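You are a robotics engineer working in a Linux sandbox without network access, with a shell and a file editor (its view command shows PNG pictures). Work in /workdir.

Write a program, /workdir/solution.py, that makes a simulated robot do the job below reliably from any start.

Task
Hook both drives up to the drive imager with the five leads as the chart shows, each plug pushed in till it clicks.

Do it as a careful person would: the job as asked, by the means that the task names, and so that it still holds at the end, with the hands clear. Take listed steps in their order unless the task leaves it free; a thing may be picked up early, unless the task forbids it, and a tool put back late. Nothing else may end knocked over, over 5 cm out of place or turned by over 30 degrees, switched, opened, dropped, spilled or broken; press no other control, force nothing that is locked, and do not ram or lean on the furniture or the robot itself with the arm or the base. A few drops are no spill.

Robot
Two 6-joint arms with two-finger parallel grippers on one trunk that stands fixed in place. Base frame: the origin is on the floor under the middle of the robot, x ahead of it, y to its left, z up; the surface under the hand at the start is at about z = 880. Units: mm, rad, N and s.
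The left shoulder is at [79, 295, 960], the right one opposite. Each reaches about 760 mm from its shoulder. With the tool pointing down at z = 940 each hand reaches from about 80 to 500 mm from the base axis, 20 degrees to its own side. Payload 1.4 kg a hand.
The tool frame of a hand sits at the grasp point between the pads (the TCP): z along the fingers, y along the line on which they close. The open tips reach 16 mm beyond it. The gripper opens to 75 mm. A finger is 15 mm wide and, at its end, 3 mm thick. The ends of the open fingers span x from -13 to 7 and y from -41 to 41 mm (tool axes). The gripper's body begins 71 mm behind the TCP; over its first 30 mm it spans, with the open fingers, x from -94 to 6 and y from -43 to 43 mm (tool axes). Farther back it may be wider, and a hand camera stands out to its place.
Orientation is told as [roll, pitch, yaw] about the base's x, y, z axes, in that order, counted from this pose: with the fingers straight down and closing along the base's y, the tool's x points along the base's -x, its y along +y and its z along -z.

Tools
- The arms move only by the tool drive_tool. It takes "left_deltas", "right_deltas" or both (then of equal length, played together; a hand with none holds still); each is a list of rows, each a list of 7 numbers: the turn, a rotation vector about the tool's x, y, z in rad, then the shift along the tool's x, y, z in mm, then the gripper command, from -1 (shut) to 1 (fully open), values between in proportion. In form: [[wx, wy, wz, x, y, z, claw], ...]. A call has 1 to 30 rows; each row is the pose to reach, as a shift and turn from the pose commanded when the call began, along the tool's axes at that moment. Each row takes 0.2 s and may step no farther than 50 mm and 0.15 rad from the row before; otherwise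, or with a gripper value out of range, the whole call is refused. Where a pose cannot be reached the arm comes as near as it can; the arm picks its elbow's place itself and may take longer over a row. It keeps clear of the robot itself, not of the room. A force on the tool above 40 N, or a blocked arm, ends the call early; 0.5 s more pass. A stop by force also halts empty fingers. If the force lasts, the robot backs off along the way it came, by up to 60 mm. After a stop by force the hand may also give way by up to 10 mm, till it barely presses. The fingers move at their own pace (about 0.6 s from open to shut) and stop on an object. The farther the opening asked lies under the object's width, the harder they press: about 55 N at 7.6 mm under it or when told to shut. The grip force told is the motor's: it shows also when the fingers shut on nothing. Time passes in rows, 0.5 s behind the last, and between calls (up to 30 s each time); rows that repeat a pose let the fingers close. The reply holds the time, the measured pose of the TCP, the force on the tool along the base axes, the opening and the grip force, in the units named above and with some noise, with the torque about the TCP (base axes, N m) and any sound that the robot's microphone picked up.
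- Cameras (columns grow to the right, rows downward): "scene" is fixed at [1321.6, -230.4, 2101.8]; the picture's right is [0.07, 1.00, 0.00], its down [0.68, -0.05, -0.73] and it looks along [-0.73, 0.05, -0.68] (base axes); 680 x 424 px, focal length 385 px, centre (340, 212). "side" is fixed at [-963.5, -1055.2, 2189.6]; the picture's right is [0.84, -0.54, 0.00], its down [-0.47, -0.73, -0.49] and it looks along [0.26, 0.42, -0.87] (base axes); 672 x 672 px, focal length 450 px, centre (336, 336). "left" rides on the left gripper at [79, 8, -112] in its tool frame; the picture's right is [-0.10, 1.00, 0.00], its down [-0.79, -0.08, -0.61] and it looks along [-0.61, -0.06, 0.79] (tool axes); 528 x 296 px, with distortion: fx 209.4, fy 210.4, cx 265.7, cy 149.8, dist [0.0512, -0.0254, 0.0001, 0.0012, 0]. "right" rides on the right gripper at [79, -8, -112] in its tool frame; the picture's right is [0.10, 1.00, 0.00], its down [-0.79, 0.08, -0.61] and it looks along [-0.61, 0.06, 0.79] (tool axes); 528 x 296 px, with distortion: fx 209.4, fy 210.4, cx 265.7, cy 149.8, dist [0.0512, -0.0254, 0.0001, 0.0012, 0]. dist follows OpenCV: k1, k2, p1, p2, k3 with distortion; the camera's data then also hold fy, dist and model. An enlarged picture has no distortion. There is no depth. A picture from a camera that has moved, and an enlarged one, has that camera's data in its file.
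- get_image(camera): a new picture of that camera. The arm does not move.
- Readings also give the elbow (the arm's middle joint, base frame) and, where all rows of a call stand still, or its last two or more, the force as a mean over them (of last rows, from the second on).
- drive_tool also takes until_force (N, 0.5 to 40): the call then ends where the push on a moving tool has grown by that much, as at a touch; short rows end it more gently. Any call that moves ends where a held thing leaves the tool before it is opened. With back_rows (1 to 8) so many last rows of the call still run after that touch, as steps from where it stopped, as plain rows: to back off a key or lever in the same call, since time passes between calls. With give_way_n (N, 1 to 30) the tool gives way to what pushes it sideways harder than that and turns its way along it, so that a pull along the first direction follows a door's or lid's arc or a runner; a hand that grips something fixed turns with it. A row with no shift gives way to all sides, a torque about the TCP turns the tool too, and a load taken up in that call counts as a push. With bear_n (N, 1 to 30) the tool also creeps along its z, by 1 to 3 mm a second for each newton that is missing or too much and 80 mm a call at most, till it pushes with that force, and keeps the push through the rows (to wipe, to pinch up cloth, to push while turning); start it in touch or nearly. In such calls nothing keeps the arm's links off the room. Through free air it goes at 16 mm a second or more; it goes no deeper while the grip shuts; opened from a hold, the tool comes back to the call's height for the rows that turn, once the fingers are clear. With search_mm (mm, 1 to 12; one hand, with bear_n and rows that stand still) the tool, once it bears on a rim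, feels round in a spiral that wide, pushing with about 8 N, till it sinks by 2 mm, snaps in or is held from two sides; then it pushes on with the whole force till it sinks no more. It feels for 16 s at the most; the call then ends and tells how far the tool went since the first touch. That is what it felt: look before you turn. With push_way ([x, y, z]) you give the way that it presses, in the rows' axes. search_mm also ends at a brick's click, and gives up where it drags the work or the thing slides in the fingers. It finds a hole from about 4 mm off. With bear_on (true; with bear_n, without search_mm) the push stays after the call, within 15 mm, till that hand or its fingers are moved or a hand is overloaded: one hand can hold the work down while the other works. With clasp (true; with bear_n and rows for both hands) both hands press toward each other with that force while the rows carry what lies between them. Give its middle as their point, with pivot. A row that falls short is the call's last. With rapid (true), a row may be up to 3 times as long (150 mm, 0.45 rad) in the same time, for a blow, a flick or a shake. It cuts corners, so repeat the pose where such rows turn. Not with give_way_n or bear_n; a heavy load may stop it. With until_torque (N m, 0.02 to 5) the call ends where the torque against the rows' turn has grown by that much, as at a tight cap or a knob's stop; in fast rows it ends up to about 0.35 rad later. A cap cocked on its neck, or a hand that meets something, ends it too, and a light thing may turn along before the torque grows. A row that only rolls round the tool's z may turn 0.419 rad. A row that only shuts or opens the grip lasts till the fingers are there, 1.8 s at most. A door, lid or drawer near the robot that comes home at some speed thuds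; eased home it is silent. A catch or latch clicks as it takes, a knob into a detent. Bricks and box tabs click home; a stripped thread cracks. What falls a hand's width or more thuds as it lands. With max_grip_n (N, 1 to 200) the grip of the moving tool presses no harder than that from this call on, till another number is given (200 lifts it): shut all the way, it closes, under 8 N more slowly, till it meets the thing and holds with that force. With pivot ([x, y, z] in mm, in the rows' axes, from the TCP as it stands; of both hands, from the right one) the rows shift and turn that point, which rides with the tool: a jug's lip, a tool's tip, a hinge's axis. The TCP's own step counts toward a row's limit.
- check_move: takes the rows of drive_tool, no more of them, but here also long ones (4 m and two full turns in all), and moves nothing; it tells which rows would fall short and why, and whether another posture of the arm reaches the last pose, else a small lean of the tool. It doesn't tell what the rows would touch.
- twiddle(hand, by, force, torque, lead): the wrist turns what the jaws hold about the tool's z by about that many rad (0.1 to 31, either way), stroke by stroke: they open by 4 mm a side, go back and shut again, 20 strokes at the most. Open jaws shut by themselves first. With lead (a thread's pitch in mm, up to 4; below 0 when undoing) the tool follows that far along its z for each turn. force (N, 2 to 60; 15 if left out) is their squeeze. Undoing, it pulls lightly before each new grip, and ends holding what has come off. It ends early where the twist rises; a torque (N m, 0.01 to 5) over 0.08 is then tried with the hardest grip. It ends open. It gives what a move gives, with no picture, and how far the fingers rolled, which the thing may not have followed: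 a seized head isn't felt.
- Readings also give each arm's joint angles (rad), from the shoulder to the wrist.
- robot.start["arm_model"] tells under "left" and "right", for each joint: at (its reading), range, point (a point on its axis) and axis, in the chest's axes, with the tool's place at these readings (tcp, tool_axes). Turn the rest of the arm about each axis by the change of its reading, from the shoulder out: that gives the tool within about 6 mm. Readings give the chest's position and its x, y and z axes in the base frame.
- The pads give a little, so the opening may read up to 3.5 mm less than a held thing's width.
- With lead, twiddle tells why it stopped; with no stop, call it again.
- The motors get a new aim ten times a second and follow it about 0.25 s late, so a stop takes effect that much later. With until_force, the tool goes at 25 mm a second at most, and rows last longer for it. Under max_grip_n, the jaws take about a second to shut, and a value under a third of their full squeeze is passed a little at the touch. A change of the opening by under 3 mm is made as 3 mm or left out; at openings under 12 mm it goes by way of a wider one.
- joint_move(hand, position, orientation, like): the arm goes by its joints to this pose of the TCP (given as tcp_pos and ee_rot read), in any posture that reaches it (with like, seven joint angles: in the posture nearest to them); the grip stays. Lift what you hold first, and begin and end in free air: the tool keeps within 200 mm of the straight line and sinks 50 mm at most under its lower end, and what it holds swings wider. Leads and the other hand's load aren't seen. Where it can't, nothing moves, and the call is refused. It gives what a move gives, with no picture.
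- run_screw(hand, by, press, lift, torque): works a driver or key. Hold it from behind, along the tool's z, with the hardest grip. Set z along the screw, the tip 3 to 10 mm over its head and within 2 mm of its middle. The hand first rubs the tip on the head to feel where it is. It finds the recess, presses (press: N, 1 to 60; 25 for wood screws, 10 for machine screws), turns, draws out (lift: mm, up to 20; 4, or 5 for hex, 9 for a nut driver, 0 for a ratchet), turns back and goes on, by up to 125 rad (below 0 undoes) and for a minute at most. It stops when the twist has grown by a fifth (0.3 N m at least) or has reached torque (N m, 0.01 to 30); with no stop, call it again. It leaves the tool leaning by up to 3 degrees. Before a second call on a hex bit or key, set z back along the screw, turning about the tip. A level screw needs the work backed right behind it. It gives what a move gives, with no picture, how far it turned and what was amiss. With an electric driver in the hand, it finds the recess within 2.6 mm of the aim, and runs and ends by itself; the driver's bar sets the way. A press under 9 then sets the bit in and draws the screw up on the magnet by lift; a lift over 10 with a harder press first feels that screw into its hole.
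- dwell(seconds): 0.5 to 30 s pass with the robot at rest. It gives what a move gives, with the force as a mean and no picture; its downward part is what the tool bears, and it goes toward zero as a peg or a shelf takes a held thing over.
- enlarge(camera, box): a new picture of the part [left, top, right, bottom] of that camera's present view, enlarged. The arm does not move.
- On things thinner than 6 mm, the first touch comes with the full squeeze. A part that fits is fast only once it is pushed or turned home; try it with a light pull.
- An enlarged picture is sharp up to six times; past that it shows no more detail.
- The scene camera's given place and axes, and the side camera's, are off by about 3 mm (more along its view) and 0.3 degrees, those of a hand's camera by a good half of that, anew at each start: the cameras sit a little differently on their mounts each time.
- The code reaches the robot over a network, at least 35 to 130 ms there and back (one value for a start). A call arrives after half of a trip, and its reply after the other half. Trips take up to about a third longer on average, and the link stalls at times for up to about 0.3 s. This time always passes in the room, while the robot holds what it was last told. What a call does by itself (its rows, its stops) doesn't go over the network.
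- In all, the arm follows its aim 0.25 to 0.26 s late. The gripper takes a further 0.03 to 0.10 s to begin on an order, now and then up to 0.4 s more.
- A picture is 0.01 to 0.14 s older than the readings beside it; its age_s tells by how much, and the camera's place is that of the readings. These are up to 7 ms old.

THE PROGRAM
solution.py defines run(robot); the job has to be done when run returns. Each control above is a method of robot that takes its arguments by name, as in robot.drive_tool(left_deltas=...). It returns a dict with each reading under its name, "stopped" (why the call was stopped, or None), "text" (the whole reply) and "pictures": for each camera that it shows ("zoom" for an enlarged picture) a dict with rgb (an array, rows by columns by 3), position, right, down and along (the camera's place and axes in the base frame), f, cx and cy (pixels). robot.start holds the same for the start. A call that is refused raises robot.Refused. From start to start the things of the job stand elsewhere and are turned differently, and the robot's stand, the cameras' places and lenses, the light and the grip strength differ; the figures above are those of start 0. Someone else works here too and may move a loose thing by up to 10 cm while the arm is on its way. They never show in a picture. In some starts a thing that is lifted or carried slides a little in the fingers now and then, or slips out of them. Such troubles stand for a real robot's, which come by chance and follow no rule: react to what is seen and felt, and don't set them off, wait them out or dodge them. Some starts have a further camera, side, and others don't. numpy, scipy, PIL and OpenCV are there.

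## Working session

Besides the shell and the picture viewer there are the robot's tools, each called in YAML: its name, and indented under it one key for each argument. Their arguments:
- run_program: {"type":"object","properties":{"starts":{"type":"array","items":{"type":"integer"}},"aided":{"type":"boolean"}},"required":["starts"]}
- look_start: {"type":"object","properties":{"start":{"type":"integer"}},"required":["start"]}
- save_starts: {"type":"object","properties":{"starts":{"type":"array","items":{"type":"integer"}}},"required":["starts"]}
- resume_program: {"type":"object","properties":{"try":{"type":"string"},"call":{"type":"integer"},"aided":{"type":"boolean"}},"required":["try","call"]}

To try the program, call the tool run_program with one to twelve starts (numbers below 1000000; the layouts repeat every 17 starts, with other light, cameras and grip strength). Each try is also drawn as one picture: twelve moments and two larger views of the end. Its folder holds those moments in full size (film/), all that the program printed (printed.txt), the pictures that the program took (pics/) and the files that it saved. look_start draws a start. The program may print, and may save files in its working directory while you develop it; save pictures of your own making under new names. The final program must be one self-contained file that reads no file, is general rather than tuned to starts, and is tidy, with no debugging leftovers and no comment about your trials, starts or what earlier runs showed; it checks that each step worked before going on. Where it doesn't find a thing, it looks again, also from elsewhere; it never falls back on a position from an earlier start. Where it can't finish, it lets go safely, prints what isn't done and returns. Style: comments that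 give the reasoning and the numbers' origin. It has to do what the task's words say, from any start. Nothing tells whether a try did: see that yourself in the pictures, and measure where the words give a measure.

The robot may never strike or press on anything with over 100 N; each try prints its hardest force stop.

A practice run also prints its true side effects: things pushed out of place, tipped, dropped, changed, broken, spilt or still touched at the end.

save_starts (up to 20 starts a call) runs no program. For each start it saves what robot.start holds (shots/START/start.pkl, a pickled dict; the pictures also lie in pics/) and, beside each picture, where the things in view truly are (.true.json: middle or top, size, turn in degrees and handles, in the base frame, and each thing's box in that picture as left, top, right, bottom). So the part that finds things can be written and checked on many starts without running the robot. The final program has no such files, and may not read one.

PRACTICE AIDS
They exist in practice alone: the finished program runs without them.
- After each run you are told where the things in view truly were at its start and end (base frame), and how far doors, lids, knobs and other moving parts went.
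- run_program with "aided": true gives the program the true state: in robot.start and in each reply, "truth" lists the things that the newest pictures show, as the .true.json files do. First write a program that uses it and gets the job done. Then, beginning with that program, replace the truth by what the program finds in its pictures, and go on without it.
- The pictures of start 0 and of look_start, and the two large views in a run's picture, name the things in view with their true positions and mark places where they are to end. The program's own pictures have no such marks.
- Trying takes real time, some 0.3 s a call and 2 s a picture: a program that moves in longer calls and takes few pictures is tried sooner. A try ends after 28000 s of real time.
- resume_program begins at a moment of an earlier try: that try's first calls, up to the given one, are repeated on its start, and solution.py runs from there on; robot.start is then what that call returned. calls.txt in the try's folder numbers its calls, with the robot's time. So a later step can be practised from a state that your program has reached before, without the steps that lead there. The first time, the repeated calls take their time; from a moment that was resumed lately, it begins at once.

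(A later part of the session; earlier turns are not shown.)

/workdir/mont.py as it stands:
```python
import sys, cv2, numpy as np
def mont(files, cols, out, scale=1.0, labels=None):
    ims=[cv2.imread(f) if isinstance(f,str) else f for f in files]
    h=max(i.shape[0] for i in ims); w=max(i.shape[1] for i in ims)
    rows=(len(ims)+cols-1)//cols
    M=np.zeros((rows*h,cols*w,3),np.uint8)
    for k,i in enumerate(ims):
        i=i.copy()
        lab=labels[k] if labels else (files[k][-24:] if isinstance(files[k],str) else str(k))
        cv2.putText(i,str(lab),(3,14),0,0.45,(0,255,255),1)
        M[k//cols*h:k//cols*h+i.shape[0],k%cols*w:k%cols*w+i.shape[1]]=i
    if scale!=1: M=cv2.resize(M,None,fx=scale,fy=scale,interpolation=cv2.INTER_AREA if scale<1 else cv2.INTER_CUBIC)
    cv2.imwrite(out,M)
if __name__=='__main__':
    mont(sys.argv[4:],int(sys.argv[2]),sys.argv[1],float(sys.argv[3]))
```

```bash
cd /workdir; cat src/c_arm.py
```

```text
# ---------------------------------------------------------------- one arm

# The finger's pad in the tool's x and z, from its outline in the hand camera's picture.
PAD = np.array([(7, 15), (-5, 15), (-15, 2), (-25, -15), (-36, -35), (-94, -62), (10, -62)], float)
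LENS = {"f": 209.4, "centre": np.array([265.7, 149.8]), "size": np.array([528, 296])}
BENCH_Z = 740.0
FIRST_SPREAD = np.array([0.04, 0.02, 0.02, 0.05, 0.05, 0.05, 20, 20, 10, 1.5, 1.5, 1.5])
DRIFT = np.r_[np.full(3, 0.001), np.full(3, 0.002), np.full(3, 0.3), np.zeros(3)]   # from look to look
PLAY = np.r_[np.full(3, 0.005), np.full(3, 1.0)]   # what sag and backlash add to the camera's pose


def hand_points(opening):
    """Points on the fingers, the gripper's body and the camera (tool frame)."""
    pad = np.vstack([np.linspace(a, b, 6) for a, b in zip(PAD, np.roll(PAD, -1, axis=0))])
    fingers = [(x, side * y, z) for x, z in pad for side in (1, -1)
               for y in (opening / 2, opening / 2 + 3 + 0.36 * (15 - z))]
    body = block(np.linspace(-94, 10, 5), np.linspace(-55, 55, 5), (-71, -130, -200))
    return np.vstack([fingers, body, block((65, 95), (-24, 24), (-127, -97))])


def keeps_clear(heights, tool, opening):
    points = apply(tool, hand_points(opening))
    return np.all(points[:, 2] > read_plan(heights, points) - 5)


class Arm:
    """Moves one hand in the bench frame and learns, from pictures of the devices, how its
    readings differ from where it truly is."""

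    def __init__(self, robot, side):
        self.robot, self.side, self.sign = robot, side, 1 if side == "left" else -1
        self.reply = robot.start
        self.told, self.in_step = self.read(), True     # the last command, and whether it is known exactly
        self.opening = self.reply[side + "_width"]
        self.mount = inv(self.read()) @ camera_pose(robot.start["pictures"][side])
        # Errors of the six joint readings (rad), the bench origin in the base frame and the
        # camera's error on its mount (mm), with their covariance.
        self.errors = np.zeros(12)
        self.spread = np.diag(FIRST_SPREAD**2)
        self.play = np.eye(4)            # what these left unexplained at the last look (tool frame)
        self.mat = None
        self.aim = np.array([0.0, 0.7])  # how far beside a socket to aim: the joints' friction lands a plug low

    def get(self, name):
        return np.array(self.reply[f"{self.side}_{name}"])

    def read(self):
        return pose(turn("xyz", self.get("ee_rot")) @ DOWN, self.get("tcp_pos"))

    def true_from(self, read):
        return shift(*-self.errors[6:9]) @ forward(self.sign, inverse(self.sign, read)[0] + self.errors[:6]) @ self.play

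    def joints_for(self, tool):
        q, stretch = inverse(self.sign, shift(*self.errors[6:9]) @ tool @ inv(self.play))
        return q - self.errors[:6], stretch

    def read_for(self, tool):
        return forward(self.sign, self.joints_for(tool)[0])

    def tool(self):
        return self.true_from(self.read())

    def camera_on_tool(self):
        return shift(*self.errors[9:]) @ self.mount

    def slack(self, tool):
        """How far inside the arm's reach a pose lies (rad; 250 mm of stretch count as one)."""
        q, stretch = self.joints_for(tool)
        return min((q - JOINT_LOW).min(), (JOINT_HIGH - q).min(), (MOST_STRETCH - stretch) / 250)

    def eased(self, tool):
        """The pose with its fingers leant outward as far as the wrist's range and the reach ask."""
        x, y, _ = tool[:3, 3] + self.errors[6:9] - arm_root(self.sign)
        axis = np.array([y, -x, 0]) / np.hypot(x, y)
        for _ in range(12):
            q, stretch = self.joints_for(tool)
            excess = max((q[3] - JOINT_HIGH[3]) / 2, (stretch - MOST_STRETCH) / 300)
            if excess <= 0:
                break
            tool = pose(Rotation.from_rotvec(axis * min(excess + 0.002, 0.1)).as_matrix() @ tool[:3, :3], tool[:3, 3])
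        return tool

    def rows_between(self, start, goal, speed):
        """Readings along a straight line, the wrist's joints turning evenly, within a row's limits."""
        q0, q1 = self.joints_for(start)[0], self.joints_for(goal)[0]
        count = 1
        while True:
            rows = [self.read_for(self.eased(pose(self.true_from(forward(self.sign, q0 + (q1 - q0) * share))[:3, :3],
                                                  (start + (goal - start) * share)[:3, 3])))
                    for share in np.linspace(0, 1, count + 1)[1:-1]] + [self.read_for(goal)]
            steps = np.array([untwist(inv(a) @ b) for a, b in zip([self.read_for(start)] + rows, rows)])
            pace = max(np.linalg.norm(steps[:, :3], axis=1).max() / 0.13, np.linalg.norm(steps[:, 3:], axis=1).max() / 42)
            if pace <= speed or count > 200:
                return rows
            count = int(np.ceil(count * pace / speed))

    def move(self, *goals, opening=None, hold=1, speed=1.0, smooth=False):
        """Pass through these poses and hold the last for some rows. False if the arm didn't get there."""
        goals = [self.true_from(self.told), *map(self.eased, goals)]
        if any(self.slack(goal) < -0.08 for goal in goals[1:]):
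            log("OUT OF REACH", [round(self.slack(goal), 2) for goal in goals], pstr(goals[-1]))  #dbg
            return False
        path = [row for start, goal in zip(goals, goals[1:]) for row in self.rows_between(start, goal, speed)]
        if smooth:    # a mean over 4 rows, one swing of a hanging lead, doesn't set it swinging
            joints = np.array([inverse(self.sign, T)[0] for T in [self.told] * 3 + path + path[-1:] * 3])
            path = [forward(self.sign, joints[k:k + 4].mean(0)) for k in range(len(joints) - 3)]
        self.opening = self.opening if opening is None else opening
        return self.drive(path + [self.read_for(goals[-1])] * hold)

    def drive(self, reads, **options):
        """Send a row for each of these readings. False if the robot stopped or refused."""
        for first in range(0, len(reads), 30):
            part = reads[first:first + 30]
            try:
                self.reply = self.robot.drive_tool(**self.rows(part), **options)
            except self.robot.Refused as e:
                log("REFUSED", e)  #dbg
                return False
            self.told = part[-1]
            if self.reply["stopped"]:
                log("STOP", self.reply["stopped"])  #dbg
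                self.told, self.in_step = self.read(), False
                return False
        return True

    def rows(self, reads):
        claw = float(self.opening / 37.5 - 1)
        return {self.side + "_deltas": [[*map(float, untwist(inv(self.told) @ T)), claw] for T in reads]}

    def free_of_itself(self, *tools):
        """Whether the robot's own body lets the hand pass through these poses."""
        try:
            reply = self.robot.check_move(**self.rows([self.read_for(self.eased(T)) for T in tools]))
        except self.robot.Refused:
            return False
        if "would fall short" in reply["text"]: log("   check:", reply["text"][:150])  #dbg
        return "would fall short" not in reply["text"]

    def travel(self, *goals, **options):
        """Move into free air. Rows count from the last command, which isn't known after a stop or
        a row that fell short: a move by the joints to where the hand is makes it known again."""
        arrived = self.move(*goals, **options)
        if np.linalg.norm((self.told - self.read())[:3, 3]) > 16:
            log("FELL SHORT", (self.told - self.read())[:3, 3])  #dbg
            self.told, self.in_step, arrived = self.read(), False, False
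        if not self.in_step and self.tool()[2, 3] > 70:
            log("RESYNC", (self.told - self.read())[:3, 3])  #dbg
            self.told = self.read()
            try:
                self.reply = self.robot.joint_move(hand=self.side, position=self.get("tcp_pos").tolist(),
                                                   orientation=self.get("ee_rot").tolist(),
                                                   like=self.get("joint angles").tolist())
                self.in_step = not self.reply["stopped"]
            except self.robot.Refused:
                pass
        return arrived

    def touch_down(self, tool):
        """Go down to a pose at the mat, slowly at the end, and make up for the joints' friction,
        which leaves the hand up to 10 mm behind its command. Tells how far above the pose it is."""
        lag = (self.true_from(self.told) - self.tool())[:3, 3]
        aim = shift(*lag[:2], np.clip(lag[2], -4, 0)) @ tool
        self.move(*(shift(z=z) @ aim for z in (16, 11, 8, 6, 4, 2, 0)), speed=0.3)
        for _ in range(2):
            short = self.tool()[2, 3] - tool[2, 3]
            log("    short", round(short, 1), (self.tool() - tool)[:2, 3], "lag", lag, "F", self.get("wrist_force"))  #dbg
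            if short < 1.5 or self.reply["stopped"]:
                break
            aim = shift(z=-min(short, 4.0)) @ aim
            self.move(aim, speed=0.05)
        return self.tool()[2, 3] - tool[2, 3]

    def folded(self, outward):
        """Drawn in and raised: the whole hand is then more than 370 mm above the bench."""
        bearing = self.sign * outward
        place = arm_root(self.sign) + [190 * np.cos(bearing), 190 * np.sin(bearing), 180]
        return self.true_from(tool_pose(place, bearing, 0.6))

    def park(self):
        """Fold the arm first and only then swing it, so that it passes over what stands by."""
        if np.linalg.norm((self.true_from(self.told) - self.folded(0.4))[:3, 3]) > 20:
            x, y, _ = self.told[:3, 3] - arm_root(self.sign)
            self.move(self.folded(max(0.0, self.sign * np.arctan2(y, x))), self.folded(0.4), opening=75, hold=0)

    def hidden_by_hand(self, view):
        """A mask of what the fingers and the gripper's body cover in this hand's picture."""
        inner = self.get("width") / 2 - 1.5
        fingers = [[(x + dx, side * y, z + 2) for x, z in PAD for dx in (2, -2)
                    for y in (inner, inner + 6.5 + 0.36 * (15 - z))] for side in (1, -1)]
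        tool = view.camera @ inv(self.camera_on_tool())
        return view.covered_by(apply(tool, solid) for solid in fingers + [block((-96, 8), (-60, 60), (-75, -62))])

    def look(self, at=None, width=None):
        """A picture of the whole view, or of a patch this wide (mm) round a point."""
        box = np.r_[0, 0, LENS["size"]]
        if at is not None:
            point = apply(inv(self.tool() @ self.camera_on_tool()), at)
            half = LENS["size"] / 2 * np.clip(width * LENS["f"] / point[2] / LENS["size"][0], 1 / 6, 1)
            middle = np.clip(LENS["centre"] + LENS["f"] * point[:2] / point[2], half, LENS["size"] - half)
            box = np.r_[middle - half, middle + half]
        picture = self.robot.enlarge(camera=self.side, box=[int(round(b)) for b in box])["pictures"]["zoom"]
        read = camera_pose(picture) @ inv(self.mount)
        view = View(picture, self.true_from(read) @ self.camera_on_tool(), self.mat)
        view.read = read
        return view

    def calibrate(self, view, hidden=()):
        """Pin the view to the devices and learn from it. Tells whether they were recognised."""
        def camera(errors):
            tool = shift(*-errors[6:9]) @ forward(self.sign, joints + errors[:6])
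            return tool @ shift(*errors[9:]) @ self.mount

        joints, guess = inverse(self.sign, view.read)[0], view.camera
        view.camera = camera(self.errors)
        self.spread = self.spread + np.diag(DRIFT**2)
        J = np.array([untwist(inv(view.camera) @ camera(self.errors + d)) / 1e-4 for d in np.eye(12) * 1e-4]).T
        spread = J @ self.spread @ J.T + np.diag(PLAY**2)
        fit = fit_devices(view, spread, np.maximum(self.hidden_by_hand(view), view.covered_by(hidden)))
        if fit is None or fit[2] < 0.55:
            log("calibrate failed", fit and fit[2])  #dbg
            view.camera = guess
            return False
        # A Kalman filter's step.
        error = untwist(inv(view.camera) @ fit[0])
        gain = self.spread @ J.T @ np.linalg.inv(spread)
        left = np.linalg.inv(np.linalg.inv(spread) + fit[1])
        log("  cal", self.side, np.round(fit[2], 2), np.round(np.degrees(error[:3]), 2), np.round(error[3:], 1))  #dbg
        self.errors = self.errors + gain @ error
        self.spread = self.spread - gain @ (spread - left) @ gain.T
        self.play = self.camera_on_tool() @ inv(camera(self.errors)) @ fit[0] @ inv(self.camera_on_tool())
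        view.camera = fit[0]
        return True

    def find_devices(self):
        """Look for the devices from above, from further places if need be."""
        for x, y, yaw in ((450, 170, 0.0), (450, 40, -0.3), (360, 170, 0.0), (480, 280, 0.0), (380, 20, -0.3)):
            self.errors, self.play, self.mat = np.r_[np.zeros(8), BENCH_Z, np.zeros(3)], np.eye(4), None
            self.spread = np.diag(FIRST_SPREAD**2)
            self.move(tool_pose((x, self.sign * y, 230), self.sign * yaw, 0.0))
            view = self.look()
            x, y, yaw, score = labels_in(view)
            log("labels", self.side, x, y, yaw, score)  #dbg
            # A turn of the devices on the bench is the same as an error of the arm's first joint.
            root = arm_root(self.sign) * [1, 1, 0]
            self.errors[0], self.mat = self.sign * yaw, view.mat
            self.errors[6:9] = root + turn("z", -yaw) @ ([x, y, BENCH_Z] - root)
            if score > 0.25 and self.calibrate(self.look((20, 0, 40), 560)):
                # A single view tells turns from shifts only poorly: stay open to the next ones.
                self.spread += np.diag(FIRST_SPREAD**2) / 16
                return True
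        return False

    def look_over(self, plan, x, y):
        """Add a patch of 560 x 300 mm round this point to the plan. It is seen in the upper half of
        the picture, which the fingers don't hide; 260 mm is as high as they can point straight down."""
        for back in np.arange(x - 70, -210, -10):
            tool = self.eased(tool_pose((back, max(y, UPSTAND_Y + 110), 260), 0, 0))
            camera = tool @ self.camera_on_tool()
            ray = camera[:3, :3] @ (0, -LENS["centre"][1] / LENS["f"], 1)
            if camera[0, 3] - ray[0] * camera[2, 3] / ray[2] < x - 130:
                break
        self.travel(tool, opening=75)
        self.calibrate(self.look(), plan.seated)
        view = self.look((x, y, 0), 560)
        plan.add(view, self.hidden_by_hand(view))
```

```bash
cd /workdir; cat src/d_skill.py
```

```text
# ---------------------------------------------------------------- carrying a lead by its cord

PLUG_LENGTH = BOOT_LENGTH + 2 * HALF_BODY + TIP_LENGTH
FINGER_TIP = 16.0
LANDING_X = -38.0          # where the hanging plugs touch down, clear of the devices' fronts
LAID_PLUGS = [(x, y) for x in (-90, -70, -50, -30) for y in (38, -38)]     # where they end, about the lead's middle


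def lean_of(tool):
    return np.arccos(np.clip(-tool[2, 2], -1, 1))


class CordGrip:
    """A way to pinch a cord: the tool's pose, and how much cord hangs on the longer side."""

    def __init__(self, arm, point, yaw, longer):
        self.arm, self.point, self.longer = arm, point, longer
        self.tool = tool_pose((*point, FINGER_TIP), yaw, 0)
        for _ in range(2):      # a leaning finger touches with its rear corner
            rot = arm.eased(pose(turn("z", yaw) @ DOWN, self.tool[:3, 3]))[:3, :3]
            self.tool = pose(rot, (*point, 0) - rot @ (1 + 6 * np.clip(-5 * rot[2, 0], -1, 1), 0, FINGER_TIP))
        self.lay_yaw = self.cost = None

    def lay_path(self, y):
        """Over the site, down till the plugs touch, then back and down as fast as cord is paid out."""
        hanging = FINGER_TIP + self.longer + PLUG_LENGTH - 12
        end = -222 + 0.6 * max(0, self.longer - 180)      # a short end sticks out and lands beside the hand
        spots = [(LANDING_X, hanging + 65), (LANDING_X, hanging), (LANDING_X - 22, hanging - 12),
                 (LANDING_X - 65, hanging - 47), (end + 38, 70), (end, 21)]
        return [self.arm.eased(tool_pose((x, y, z), self.lay_yaw, 0)) for x, z in spots]


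def cord_grips(arm, lead, plan, avoid):
    """The ways in which this arm can take a lead near the middle of its cord, the best first."""
    heights, clearance, inland = plan.heights(), plan.clearance(lead), distance_to(~plan.mat)
    grips = []
    for cord in lead.cords:
        ways = np.unwrap(np.arctan2(*np.diff(cord, axis=0).T[::-1]))
        for k in range(7, min(len(cord) - 2, 27), 2):
            point, way = cord[k], ways[k - 1:k + 1].mean()
            room = read_plan(clearance, [point])[0]
            if room < 9 or read_plan(inland, [point])[0] < 3:
                continue
            for reverse, skew in itertools.product((0, np.pi), (0, 0.4, -0.4)):
                grip = CordGrip(arm, point, way + reverse + skew, max(k * STRIDE, CORD_LENGTH - k * STRIDE))
                lean, uneven = lean_of(grip.tool), abs(grip.tool[2, 1])
                if arm.slack(grip.tool) < -0.02 or lean > 0.7 or uneven > 0.22 or not keeps_clear(heights, grip.tool, 22):
                    continue
                # Laid with the same turn of its U, the lead keeps the same side up.
                same_side = wrap(-np.sign(ways[-1] - ways[0] + 1e-9) * np.pi / 2 + reverse)
                grip.lay_yaw = -arm.sign * np.pi / 2
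                grip.cost = (grip.longer - CORD_LENGTH / 2 + 40 * lean + 100 * uneven + 25 * abs(skew)
                             + 6 * max(0, 16 - room) + 60 * (abs(same_side - grip.lay_yaw) > 1)
                             + 80 * sum(np.linalg.norm(point - spot) < 30 for spot in avoid))
                grips.append(grip)
    # Grips at much the same place and turn stand or fall together, so one of each will do.
    distinct = {}
    for grip in sorted(grips, key=lambda grip: grip.cost):
        distinct.setdefault((*np.round(grip.point / 30), np.round(heading(grip.tool) / 1.2)), grip)
    return list(distinct.values())[:10]


def cord_offset(arm, colour, tool, point):
    """How far beside this point, along the fingers' closing line, the cord runs; None if it doesn't."""
    view = arm.look((*point, CORD_RADIUS), 130)
    across, along = tool[:2, 1] / np.linalg.norm(tool[:2, 1]), turn("z", np.pi / 2)[:2, :2] @ tool[:2, 1]
    steps = np.arange(-14, 14.1, 0.5)
    spots = point + steps[:, None, None] * across + np.array([-2, 0, 2])[:, None] * along
    found = sample(view.maps[colour], view.project(np.insert(spots, 2, CORD_RADIUS, axis=2))).mean(1)
    found = ndimage.uniform_filter1d(found, 9)
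    best = (found - 0.01 * np.abs(steps)).argmax()
    return steps[best] * across if found[best] > 0.4 else None


def holds_cord(arm):
    """A cord reads about 2 mm in the shut fingers, nothing 0, and two cords over 5."""
    return 0.8 < arm.get("width") < 4.0


def carry(lead, grip, y):
    """Lift a lead by its cord till the plugs hang, and lay it down with them facing the devices."""
    arm, tool = grip.arm, grip.tool
    if not arm.travel(shift(z=130) @ tool, shift(z=30) @ tool, opening=22):
        return False
    offset = cord_offset(arm, lead.colour, tool, grip.point)
    log("   cord offset", offset)  #dbg
    if offset is not None:
        tool = shift(*offset, 1) @ tool
        arm.touch_down(tool); state(arm, "   down")  #dbg
        arm.move(opening=0, hold=4); state(arm, "   shut")  #dbg
    if offset is None or not holds_cord(arm):
        arm.move(opening=22, hold=2)
        arm.travel(shift(z=130) @ tool)
        return False
    path = grip.lay_path(y)
    # Rising toward the plugs lifts them from where they lie instead of dragging them.
    over = grip.point + 0.7 * (lead.middle - grip.point) * (lead.middle[0] < LANDING_X + 30)
    top = tool_pose((over[0], max(over[1], UPSTAND_Y + 125), path[0][2, 3]), grip.lay_yaw, 0)
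    carried = (arm.move(shift(z=35) @ tool, speed=0.4, hold=0)
               and arm.move(top, path[0], path[1], speed=0.6, smooth=True) and holds_cord(arm)
               and arm.move(*path[2:], speed=0.5))
    state(arm, "   laid")  #dbg
    arm.move(opening=30, hold=2)
    here = arm.tool()
    arm.travel(shift(z=max(0, 130 - here[2, 3])) @ here)
    return carried


# ---------------------------------------------------------------- taking a plug and pushing it home

NOSE = HALF_BODY + TIP_LENGTH
TILTS = (0.5, 0.62, 0.38, 0.74, 0.26)
PUSHES = (18, 26, 32, 38)            # N; the robot stops at 40
# The joints give like springs (N mm / rad): measured from the lag behind the command under load.
STIFFNESS = np.array([80, 80, 80, 10, 10, 10]) * 1000.0


def plug_grip(plug, tilt):
    """The tool's pose on a plug's rear half, which leaves 6 mm between fingers and device when it
    is home. The fingers' ends are then 1 mm above the mat."""
    place = apply(plug, (-7, 0, 0))
    return tool_pose((*place[:2], place[2] - 4.5 + 15 * np.cos(tilt) + 7 * abs(np.sin(tilt))), heading(plug), tilt)


def seat_of(y):
    """The pose of a plug that is home in the socket at y."""
    return shift(-HALF_BODY, y, SOCKET_Z)


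def plug_solid(plug, kind, margin):
    half = np.array([-1, 1])
    return apply(plug, block((-HALF_BODY - BOOT_LENGTH - margin, NOSE + margin),
                             half * (WIDTH[kind] / 2 + margin), half * (THICKNESS / 2 + margin)))


def lies_flat(plug):
    return plug[2, 2] > 0.9


def tilt_for(arm, plug, kind, y, heights):
    """The hand's tilt with which it can take this plug and push it into the socket at y, if any."""
    for tilt in TILTS:
        tool = plug_grip(plug, tilt)
        if (arm.slack(tool) > 0 and arm.slack(plug_grip(seat_of(y), tilt)) > 0.05
                and keeps_clear(heights, tool, WIDTH[kind] + 10)):
            return tilt
    return None


def in_hand(arm, view, colour, held):
    """The plug's pose in the tool's frame, found anew from this guess; None if it isn't there."""
    tool = view.camera @ inv(arm.camera_on_tool())
    best = (None, 0.0)
    for turned, reach in ((0, 2), (0, 5), (0.3, 5), (-0.3, 5)):
        guess = tool @ held @ pose(turn("y", turned))
        spread = np.diag((np.array([0.02, 0.04, 0.02, 0.7, 0.4, 0.7]) * reach) ** 2)
        best = max(best, fit_plug(view, colour, guess, spread, reach), key=lambda fit: fit[1])
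        if best[1] > 0.75:
            break
    if best[1] > 0.55:      # the first fit is held back by the guess
        best = fit_plug(view, colour, best[0], np.diag(np.array([0.04, 0.08, 0.04, 2, 1, 2]) ** 2), 1.5)
    log("    in hand", pstr(inv(tool) @ best[0]), round(best[1], 2))  #dbg
    return inv(tool) @ best[0] if best[1] > 0.55 else None


def take_plug(arm, colour, plug, tilt, heights):
    """Pick a plug off the bench. Gives its pose in the tool's frame, or None."""
    width = WIDTH[KIND[colour]]
    tool = plug_grip(plug, tilt)
    if not arm.travel(shift(z=100) @ tool, shift(z=28) @ tool, opening=width + 22):
        return None
    # It may have been moved since the last look.
    found, share = plug_at(arm.look(plug[:3, 3], 100), colour, plug[:3, 3])
    log("   hover", found is not None and pstr(found), share)  #dbg
    if share > 0.6 and lies_flat(found) and abs(wrap(heading(found) - heading(plug))) < 0.4:
        tool = plug_grip(found, tilt)
        if keeps_clear(heights, tool, width + 10):
            arm.opening = width + 10
            short = arm.touch_down(tool); state(arm, "   down")  #dbg
            held = inv(arm.tool()) @ found
            if short < 4.5:
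                arm.move(opening=0, hold=3); state(arm, "   shut")  #dbg
                # The pads give by about 1 mm; a cord pinched along with the plug would add 3.
                if -2.6 < arm.get("width") - width < 0.6:
                    held[1, 3] = 0
                    return held
                arm.move(opening=width + 10, hold=2)
    arm.travel(shift(z=100) @ tool)
    return None


def pressing(arm, plug, held, force):
    """The command (as a reading) that keeps the held plug in this pose while it presses on with a
    force: the joints are sent as far beyond their places as their springs give under it."""
    q = arm.joints_for(plug @ inv(held))[0]
    read = forward(arm.sign, q) @ held
    torques = jacobian(arm.sign, q, apply(read, (NOSE, 0, 0)))[3:].T @ read[:3, 0] * force
    return forward(arm.sign, q + torques / STIFFNESS)


class Insertion:
    """Brings a held plug to the socket at y and pushes it home."""

    def __init__(self, arm, colour, held, y, seated):
        self.arm, self.colour, self.held, self.y, self.seated = arm, colour, held, y, seated
        self.depth = self.miss = None

    def goal(self, depth):
        return shift(depth - TIP_LENGTH, *self.arm.aim) @ seat_of(self.y)

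    def tool_at(self, depth):
        return self.goal(depth) @ inv(self.held)

    def press(self, *forces):
        return [pressing(self.arm, self.goal(2), self.held, force) for force in forces]

    def sight(self):
        """See plug and socket in one picture; False if either isn't recognised. The plug's distance
        from the camera is unsure by 2 mm, so the miss is where the ray to its tip meets the device."""
        arm, mouth = self.arm, np.array([0, self.y, SOCKET_Z])
        view = arm.look(mouth - (10, 0, 0), 190)
        held = in_hand(arm, view, self.colour, self.held)
        if held is None:
            return False
        in_camera = inv(arm.camera_on_tool()) @ held
        if not arm.calibrate(view, self.seated + [plug_solid(view.camera @ in_camera, KIND[self.colour], 2)]):
            return False
        self.held = arm.camera_on_tool() @ in_camera
        tip = apply(view.camera @ in_camera, (NOSE, 0, 0))
        ray = tip - view.camera[:3, 3]
        self.depth, self.miss = tip[0], (tip - ray * (tip[0] - 0.7) / ray[0] - mouth)[1:]
        log("    tip", pstr(shift(*-mouth) @ view.camera @ in_camera @ shift(NOSE)), "miss", self.miss, "aim", arm.aim, "tcp", arm.get("tcp_pos"))  #dbg
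        return True

    def entered(self):
        return self.depth > -2.5 and np.abs(self.miss).max() < 1.4

    def pulse(self, force):
        """One firm push; tells whether the plug clicked. It is kept under a second, after which the
        robot takes itself for blocked, and a rapid row allows for 12 N."""
        ramp = list(np.linspace(8, force, 1 + int(np.ceil((force - 8) / 12))))
        self.arm.drive(self.press(*ramp, *ramp[::-1], 4), rapid=True)
        log("   push", force, self.arm.reply.get("heard"))  #dbg
        return "snap" in str(self.arm.reply.get("heard"))

    def back_off(self):
        """Draw the plug back to 13 mm before the socket, with a pull if it has entered."""
        if self.entered():
            self.arm.drive(self.press(0, -4, -8, -8, -4), rapid=True)
        return self.arm.move(self.tool_at(-22), self.tool_at(-13), speed=0.6)

    def run(self):
        """Tells whether the plug is home."""
        arm, here = self.arm, self.arm.tool()
        over = shift(z=36) @ self.tool_at(-16)
        if not arm.move(shift(min(0, -45 - here[0, 3]), 0, 22) @ here, shift(z=over[2, 3] - here[2, 3]) @ here, over,
                        self.tool_at(-13), speed=0.6):
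            return False
        for _ in range(7):
            if not self.sight():
                return False
            # One unbroken run: started anew, the joints stick and jump. It ends leaning on with 4 N.
            rows = arm.rows_between(arm.true_from(arm.told), self.tool_at(-12), 0.5)
            arm.drive(rows + [arm.read_for(self.tool_at(d)) for d in (-9, -6, -3, 0, 2)] + self.press(1, 2.5, 4, 4))
            if not self.sight():
                return False
            for force in PUSHES:
                if not self.entered():
                    break
                if self.pulse(force):
                    self.sight()  #dbg
                    return True
                if not self.sight():
                    return False
            if not self.entered():
                arm.aim = arm.aim - 0.7 * np.clip(self.miss, -4, 4)
            if not self.back_off():
                return False
        return False


def let_go(arm, kind):
    """Stop pressing, open a little, since other plugs are near, and rise."""
    here = arm.tool()
    arm.move(here, hold=0)
    arm.move(opening=WIDTH[kind] + 10, hold=3)
    arm.travel(shift(-2, 0, 20) @ here, shift(-20, 0, 70) @ here, speed=0.6)


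def put_back(arm, kind, tool):
    """Set the held plug down where the hand took it, in this pose, and rise."""
    if arm.get("width") > 1:
        here = arm.tool()
        arm.move(shift(-25, 0, 0) @ here, shift(-25, 0, 40) @ here, shift(z=70) @ tool, shift(z=25) @ tool, speed=0.6)
        arm.touch_down(shift(z=3) @ tool)
    let_go(arm, kind)
```

```bash
cd /workdir; cat src/e_job.py src/dbg.py; cat lg.sh; cat pic.py
```

```text
# ---------------------------------------------------------------- the job

# The chart's five leads, in an order in which each can be laid down between the cords that are
# already plugged in. Of each, the left socket comes first.
CHART = [("green", "source serial", "imager source serial"),
         ("yellow", "source power", "imager source power"),
         ("red", "source data", "imager source data"),
         ("blue", "imager target data", "target data"),
         ("yellow", "imager target power", "target power")]


class Link:
    """A line of the chart."""

    def __init__(self, colour, *names):
        self.colour, self.kind, self.names = colour, KIND[colour], names
        self.sockets = [SOCKETS[name] for name in names]
        self.open = list(self.sockets)
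        self.middle = np.mean(self.sockets)
        self.zone = self.sockets[1] - 25, self.sockets[0] + 25
        self.misses = 0


class Job:
    def __init__(self, robot):
        self.arms = [Arm(robot, "left"), Arm(robot, "right")]
        self.links = [Link(*line) for line in CHART]
        self.plan, self.loose = None, []
        self.avoid = []                 # places where a grip on a cord has failed

    def seated(self):
        return [plug_solid(seat_of(y), link.kind, 1.5) for link in self.links for y in link.sockets if y not in link.open]

    def arm_for(self, y):
        return self.arms[0 if y > 0 else 1]

    def use(self, arm):
        for other in self.arms:
            if other is not arm:
                other.park()
        return arm

    def look_at(self, *patches):
        for x, y in patches:
            self.use(self.arm_for(y)).look_over(self.plan, x, y)
        colours = {link.colour for link in self.links if link.open}
        self.loose = [lead for colour in sorted(colours) for lead in self.plan.loose(colour)]
        show(self)  #dbg

    def lead_for(self, link):
        """The loose lead that serves this link: of its colour, and nearer to it than to the other such link."""
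        def distance(lead, to):
            return np.hypot(lead.middle[0], lead.middle[1] - to.middle)

        rivals = [other for other in self.links if other.colour == link.colour and other.open]
        leads = [lead for lead in self.loose if lead.colour == link.colour]
        if len(leads) < len(rivals):
            leads = [lead for lead in leads if min(rivals, key=lambda to: distance(lead, to)) is link]
        return min(leads, key=lambda lead: distance(lead, link), default=None)

    def survey(self, link):
        """Look till the link's lead is found: in front of the devices, then beside and behind them."""
        side = np.sign(link.middle)
        front = [(-130, 200 * side), (-130, -200 * side)]
        rounds = [[(-130, link.middle)], front] if len(link.open) == 1 else [front[::-1]]
        rounds += [[(130, 350 * side)], [(-60, 400 * side), (-130, 30 * side)], [(130, -350 * side)],
                   [(170, 250 * side), (170, -250 * side)]]
        self.plan = Plan(self.seated())
        for count, patches in enumerate(rounds):
            self.look_at(*patches)
            lead = self.lead_for(link)
            whole = lead and (len(link.open) == 1 or len(lead.plugs) == 2 and len(lead.cords[0]) * STRIDE > 200)
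            if whole or lead and count >= 2:
                return lead
        return None

    def in_the_way(self, link, lead):
        """The other loose lead to move first, if any: one that lies on this or before its sockets."""
        others = [other for other in self.loose if other is not lead]
        blocking = [other for other in others if self.plan.lies_on(other, lead)]
        blocking += [other for other in others if other.lies_in((-240, 0), link.zone)]
        if not blocking:
            return None
        return next((other for other in others if other is not blocking[0] and self.plan.lies_on(other, blocking[0])),
                    blocking[0])

    def link_for(self, lead, serving):
        if lead is self.lead_for(serving):
            return serving
        links = [link for link in self.links if link.colour == lead.colour and link.open]
        return min(links, key=lambda link: (link is serving, abs(link.middle - lead.middle[1])))

    def site_costs(self, lead, serving):
        """For each place along the bench's front, how bad it is for laying this lead down."""
        def harm(to):
            """Of hindering another link: the one that is being served, an earlier or a later one."""
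            return 2000 if to is serving else 500 if to in self.links[:self.links.index(link)] else 120

        link, clearance, sites = self.link_for(lead, serving), self.plan.clearance(lead), {}
        for y in np.arange(UPSTAND_Y + 110, 420, 6):
            cost = max(link.sockets[1] + 20 - y, y - link.sockets[0] + 20, 0) + 0.1 * abs(y - link.middle)
            room = read_plan(clearance, np.add(LAID_PLUGS, (0, y))).min() - WIDTH[link.kind] / 2
            cost = (cost + 0.3 * max(0, 26 - room) ** 2) * (1 if link is serving else 0.3)
            cost += sum(harm(self.link_for(other, serving)) for other in self.loose
                        if other is not lead and other.lies_in((-245, -10), (y - 60, y + 60)))
            if link is not serving:
                cost += sum(harm(other) / 3 for other in self.links[:self.links.index(link)] + [serving] * 2
                            if other.open and other.zone[0] - 60 < y < other.zone[1] + 60)
            sites[y] = cost
        return sites

    def move_lead(self, lead, serving):
        """Carry a lead toward its sockets, or out of the way of the link that is being served."""
        sites = sorted(self.site_costs(lead, serving).items(), key=lambda site: site[1])
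        options = []
        for arm in self.arms:
            for grip in cord_grips(arm, lead, self.plan, self.avoid):
                chosen = []
                for y, cost in sites:
                    if len(chosen) < 3 and all(abs(y - other) > 50 for other in chosen):
                        path = grip.lay_path(y)
                        if all(arm.slack(T) > -0.02 and lean_of(T) < 0.75 for T in path):
                            chosen.append(y)
                            options.append((cost + grip.cost + 40 * lean_of(path[1]), grip, y))
        barred = set()
        for cost, grip, y in sorted(options, key=lambda option: option[0]):
            if grip in barred:
                continue
            arm = self.use(grip.arm)
            if not arm.free_of_itself(shift(z=130) @ grip.tool, grip.tool):
                barred.add(grip)
            elif arm.free_of_itself(*grip.lay_path(y)):
                log("CARRY", lead.colour, lead.middle, "by", arm.side, "at", grip.point, "longer", grip.longer, "lean", round(lean_of(grip.tool), 2), "to", y, "cost", round(grip.cost), round(cost))  #dbg
                if not carry(lead, grip, y):
                    log("  CARRY FAILED")  #dbg
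                    self.avoid.append(grip.point)
                return True
        log("NO CARRY", lead.colour, lead.middle, len(options))  #dbg
        return False

    def next_plug(self, link, lead):
        """The plug that can go straight into its socket: it, the socket and the hand's tilt."""
        arm, heights = self.arm_for(link.middle), self.plan.heights()
        plugs = sorted(lead.plugs, key=lambda plug: -plug[1, 3])
        if len(plugs) != len(link.open):
            return None
        tilts = [tilt_for(arm, plug, link.kind, y, heights) if lies_flat(plug) else None for plug, y in zip(plugs, link.open)]
        if None in tilts:
            return None
        if len(plugs) == 1:
            return plugs[0], link.open[0], tilts[0]
        clearance = self.plan.clearance(lead)
        fingers = [apply(plug, block((-16, -4), np.array([-1, 1]) * (WIDTH[link.kind] / 2 + 4), (0,))) for plug in plugs]
        if max(abs(heading(plug)) for plug in plugs) > 0.8 or read_plan(clearance, np.vstack(fingers)).min() < 2:
            return None
        # The plug that stays must end neither under the first one nor be dragged by it.
        options = []
        for k, way in ((0, -1), (1, 1)):
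            x, y = plugs[1 - k][:2, 3] - (0, link.open[k])
            if way * y > 32 and np.hypot(x, y) < 205 and x < -30:
                options.append((np.hypot(x, y), k))
        return (plugs[min(options)[1]], link.open[min(options)[1]], tilts[min(options)[1]]) if options else None

    def plug_in(self, link, plug, y, tilt):
        arm = self.use(self.arm_for(link.middle))
        log("PLUG", link.colour, pstr(plug), "to", y, "tilt", tilt)  #dbg
        held = take_plug(arm, link.colour, plug, tilt, self.plan.heights())
        if held is None:
            return False
        taken = arm.tool()
        if Insertion(arm, link.colour, held, y, self.seated()).run():
            link.open.remove(y)
            let_go(arm, link.kind)
            return True
        log("  PUSH FAILED")  #dbg
        put_back(arm, link.kind, taken)
        return False

    def connect(self, link):
        for _ in range(14):
            lead = self.survey(link)
            if lead is None:
                return
            other = self.in_the_way(link, lead) if len(link.open) == 2 else None
            step = None if other else self.next_plug(link, lead)
            if step:
                self.plug_in(link, *step)
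            elif len(link.open) == 1:
                raise RuntimeError("awkward second plug " + " ".join(map(pstr, lead.plugs)))
            elif not self.move_lead(other or lead, link):
                return
            if not link.open:
                return


def run(robot):
    robot = Rec(robot)  #dbg
    job = Job(robot)
    for arm in job.arms:
        arm.park()
    try:
        if all(job.use(arm).find_devices() for arm in job.arms):
            for link in job.links:
                log("=====", link.names)  #dbg
                job.connect(link)
    except RuntimeError as e:
        log("ERROR", e)
        return
    for arm in job.arms:
        arm.park()
    log("RESULT", [link.open for link in job.links])  #dbg

import json, pickle, builtins
np.set_printoptions(suppress=True, linewidth=200, precision=2)
def log(*a):
    with open('log.txt','a') as f: builtins.print(*a,file=f)
class Rec:
    def __init__(s,robot): s.robot=robot; s.start=robot.start; s.Refused=robot.Refused; s.n=0
    def __getattr__(s,name):
        def f(**kw):
            r=getattr(s.robot,name)(**kw); s.n+=1; s.last=r
            with open('rec.jsonl','a') as fh:
                fh.write(json.dumps({'n':s.n,'call':name,'kw':kw,'r':{k:v for k,v in r.items() if k not in('pictures','text')},'text':r['text'][:300]},default=lambda o:o.tolist())+'\n')
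            return r
        return f
def state(A,tag=''):
    T=A.tool(); e=Rotation.from_matrix(T[:3,:3]@DOWN).as_euler('ZYX',degrees=True)
    q=inverse(A.sign,A.read())[0]; qt=inverse(A.sign,A.told)[0]
    extra={k:v for k,v in A.reply.items() if not k.startswith(('left','right','chest','pictures','text','clock','stopped','truth','arm_model','stops so far'))}
    log(A.robot.n,tag,A.side,T[:3,3].round(1),e.round(1),'cmd-read',(A.told-A.read())[:3,3].round(1),'dq',np.round((qt-q)*1000).astype(int),'F',A.get('wrist_force'),'M',A.get('ft_torque'),'w',A.get('width'),A.get('finger_force'),A.reply['stopped'] or '',extra or '')
def outside(robot,X,r,cams=('scene',)):
    for cam in cams:
        p=robot.start['pictures'][cam] if cam in robot.start['pictures'] else robot.get_image(camera=cam)['pictures'][cam]
        d=np.array(X,float)-p['position']; u,v=p['cx']+p['f']*(d@p['right'])/(d@p['along']), p['cy']+p['f']*(d@p['down'])/(d@p['along'])
        h=r*p['f']/np.linalg.norm(d); H,W=p['rgb'].shape[:2]
        robot.enlarge(camera=cam,box=[int(max(0,u-h)),int(max(0,v-h*H/W)),int(min(W,u+h)),int(min(H,v+h*H/W))])
def pstr(T):
    return f"{T[:3,3].round(1)} ypr {Rotation.from_matrix(T[:3,:3]).as_euler('ZYX',degrees=True).round(1)}"
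def overlay(view,plugs,name=None,k=2,devices=False):
    im=cv2.resize(view.rgb[:,:,::-1].astype(np.uint8),None,fx=k,fy=k,interpolation=cv2.INTER_CUBIC)
    for colour,T,*rest in plugs:
        _,uv,_,c=plug_outline(view,T,KIND[colour])
        for p,cc in zip(uv,c): cv2.circle(im,tuple(np.clip((p*k-0.5)*8,-9e4,9e4).round().astype(int).tolist()),7,(255,255,255) if cc else (255,0,255),-1,cv2.LINE_AA,3)
        if rest: cv2.putText(im,'%.2f'%rest[0],tuple(np.clip(view.project(T[:3,3])*k,-9e3,9e3).astype(int).tolist()),0,0.4,(255,255,0),1)
    if devices:
        for p in device_edges_in(view,view.camera,np.zeros(view.size[::-1],np.float32))[1]: cv2.circle(im,tuple(((p*k-0.5)*8).round().astype(int).tolist()),6,(0,255,0),-1,cv2.LINE_AA,3)
    if name: cv2.imwrite(name,im)
    return im
def keep(view,name):
    with open(name+'.pkl','wb') as f: pickle.dump({'rgb':view.rgb.astype(np.uint8),'f':view.f,'cx':view.centre[0],'cy':view.centre[1],'camera':view.camera,'mat':view.mat,'hidden':getattr(view,'hidden',np.zeros(1)).astype(bool)},f)
def draw_plan(P,plugs=(),cords=(),name=None,marks=()):
    im=np.zeros(P.grain.shape+(3,),np.float32); im[P.grain<3]=40; im+=P.maps['mat'][...,None]*50
    for c,bgr in (('blue',(255,90,0)),('green',(0,220,0)),('red',(0,0,255)),('yellow',(0,220,220))):
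        m=P.maps[c][...,None]; im=im*(1-m)+m*np.array(bgr)
    im=im[::-1,::-1].astype(np.uint8).copy()
    def px(p): return tuple(int(round(8*a)) for a in ((GRID[0,-1,1]-p[1])/CELL,(GRID[-1,0,0]-p[0])/CELL))
    for c,T,*sh in plugs:
        w=WIDTH[KIND[c]]/2; pts=[px(p) for p in apply(T,[(-14,-w,0),(14,-w,0),(24,0,0),(14,w,0),(-14,w,0)])]
        cv2.polylines(im,[np.array(pts)],True,(255,255,255) if abs(T[2,2])>0.8 else (255,0,255),1,cv2.LINE_AA,3)
        if sh: cv2.putText(im,'%d'%(100*sh[0]),tuple(a//8+4 for a in pts[2]),0,0.33,(255,255,255))
    for c in cords:
        for p in c: cv2.circle(im,px(p),8,(255,255,255),-1,cv2.LINE_AA,3)
    for p in marks: cv2.circle(im,px(p),40,(255,0,255),1,cv2.LINE_AA,3)
    if name: cv2.imwrite(name,im)
    return im
def show(job):
    n=job.arms[0].robot.n
    draw_plan(job.plan,[(l.colour,T) for l in job.loose for T in l.plugs],[c for l in job.loose for c in l.cords],'plan%03d.png'%n)
    log(n,'seen',' | '.join(l.colour+' '+' '.join('(%d,%d,%d%s)'%(T[0,3],T[1,3],np.degrees(heading(T)),'' if lies_flat(T) else ' SIDE') for T in l.plugs)+' %s'%[len(c)*6-6 for c in l.cords] for l in job.loose))
# compact log view
grep -v -e '^  cal ' -e 'in hand' -e 'check:' -e '^labels' $1/log.txt | sed -E 's/ +/ /g; s/\[ /[/g; s/ \]/]/g; s/ dq \[[^]]*\]//; s/ M \[[^]]*\]//; s/; the commanded pose is now the measured one//; s/ tcp \[[^]]*\]//' | cut -c1-${2:-200}
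import sys,glob,json,re,os
from mont import mont
import subprocess
def pics(run):
    # map call number -> zoom picture
    R=[json.loads(l) for l in open(run+'/rec.jsonl')]
    calls=[r['n'] for r in R if r['call']=='enlarge']
    files=sorted(glob.glob(run+'/pics/*_zoom.png'),key=lambda f:int(os.path.basename(f).split('_')[0]))
    return dict(zip(calls,files))
if __name__=='__main__':
    run=sys.argv[1]; m=pics(run); fs=[]
    for a in sys.argv[4:]:
        if a.startswith('p'): fs.append(f'{run}/plan{int(a[1:]):03d}.png')
        else: fs.append(m[min(c for c in m if c>=int(a))])
    print(fs)
    subprocess.run(['python3','mont.py','v/m.png',sys.argv[2],sys.argv[3],*fs])
```

```bash
cd /workdir; ls runs | tail -8; ls runs/022_start1 | head -80 | tr '\n' ' '; python3 pic.py runs/022_start1 2 1 152 260 299 130
```

```text
018_start3
018_start5
019_start1
019_start8
020_start1
021_start1
022_start1
022_start8
calls.txt film film.png log.txt pics plan016.png plan030.png plan055.png plan076.png plan094.png plan117.png plan120.png plan126.png plan145.png plan170.png plan195.png plan230.png plan255.png plan274.png plan293.png plan314.png plan332.png plan380.png plan414.png plan417.png plan423.png plan440.png plan443.png plan449.png plan465.png plan484.png plan504.png plan527.png plan530.png plan547.png plan550.png plan567.png plan570.png plan590.png plan609.png plan628.png plan647.png plan666.png plan685.png plan708.png plan756.png plan804.png plan852.png printed.txt rec.jsonl solution.py ['runs/022_start1/pics/183_zoom.png', 'runs/022_start1/pics/300_zoom.png', 'runs/022_start1/pics/340_zoom.png', 'runs/022_start1/pics/157_zoom.png']
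```

View /workdir/v/m.png

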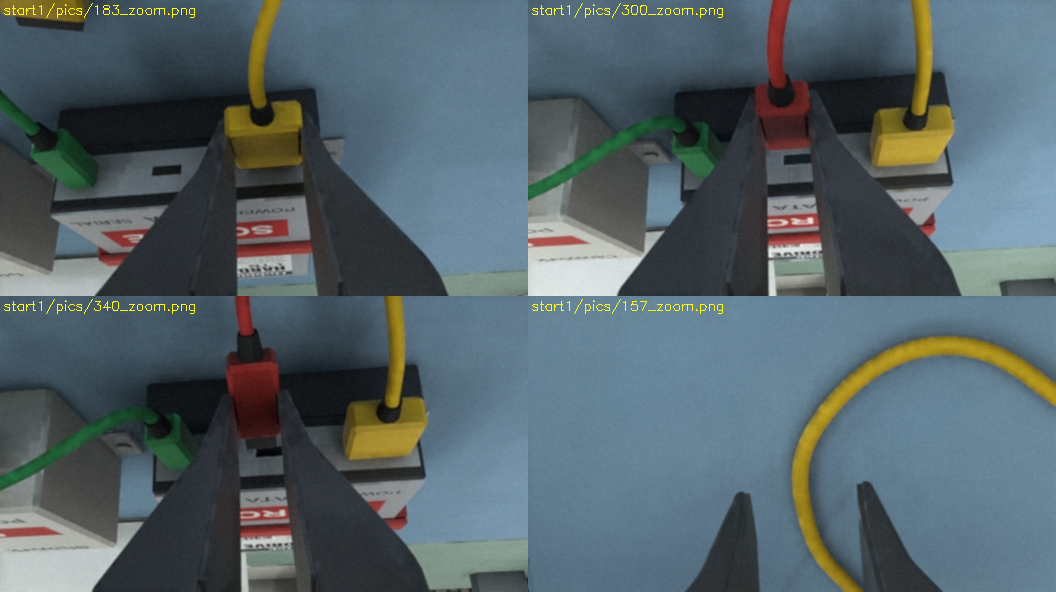

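```bash
cd /workdir; cat v/lay.py; python3 v/lay.py | head -50; ls v | head -50 | tr '\n' ' '; ls shots | tr '\n' ' '
```

```text
import json,glob,numpy as np,cv2
ims=[]
for s in range(17):
    things={}
    for f in glob.glob(f'shots/{s}/pics/*.true.json'):
        for t in json.load(open(f))['things']:
            things[(t['name'],tuple(t['centre']))]=t
    T=list(things.values())
    c=np.array([500,0])
    img=np.full((260,480,3),60,np.uint8); img[0]=img[:,0]=0
    px=lambda p:(int(240-(p[1]-c[1])/2.2),int(125-(p[0]-c[0])/2.2))
    for y in range(-400,401,100): cv2.line(img,px((200,y)),px((780,y)),(80,80,80))
    for x in (230,280,480,530): cv2.line(img,px((x,-520)),px((x,520)),(80,80,80))
    for t in T:
        n=t['name']; col={'red':(0,0,255),'yel':(0,220,220),'gre':(0,220,0),'blu':(255,120,0)}.get(n[:3])
        if col and n.endswith('plug'):
            a=np.radians(t['yaw']+90); d=np.array([np.cos(a),np.sin(a)])*22; p=np.array(t['centre'][:2])
            cv2.line(img,px(p-d),px(p+d),col,5)
        if col and n.endswith('lead'):
            cv2.polylines(img,[np.array([px(p) for p in t['corners']])],True,col,1)
    cv2.putText(img,f'{s}',(5,15),0,0.5,(255,255,255))
    ims.append(img)
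ims.append(ims[0]*0)
cv2.imwrite('v/m.png',np.vstack([np.hstack(ims[i:i+3]) for i in range(0,18,3)]))
a.png a1.png a2.png b.png c.png lay.py m.png maps.png 0 1 10 11 12 13 14 15 16 2 3 4 5 6 7 8 9 
```

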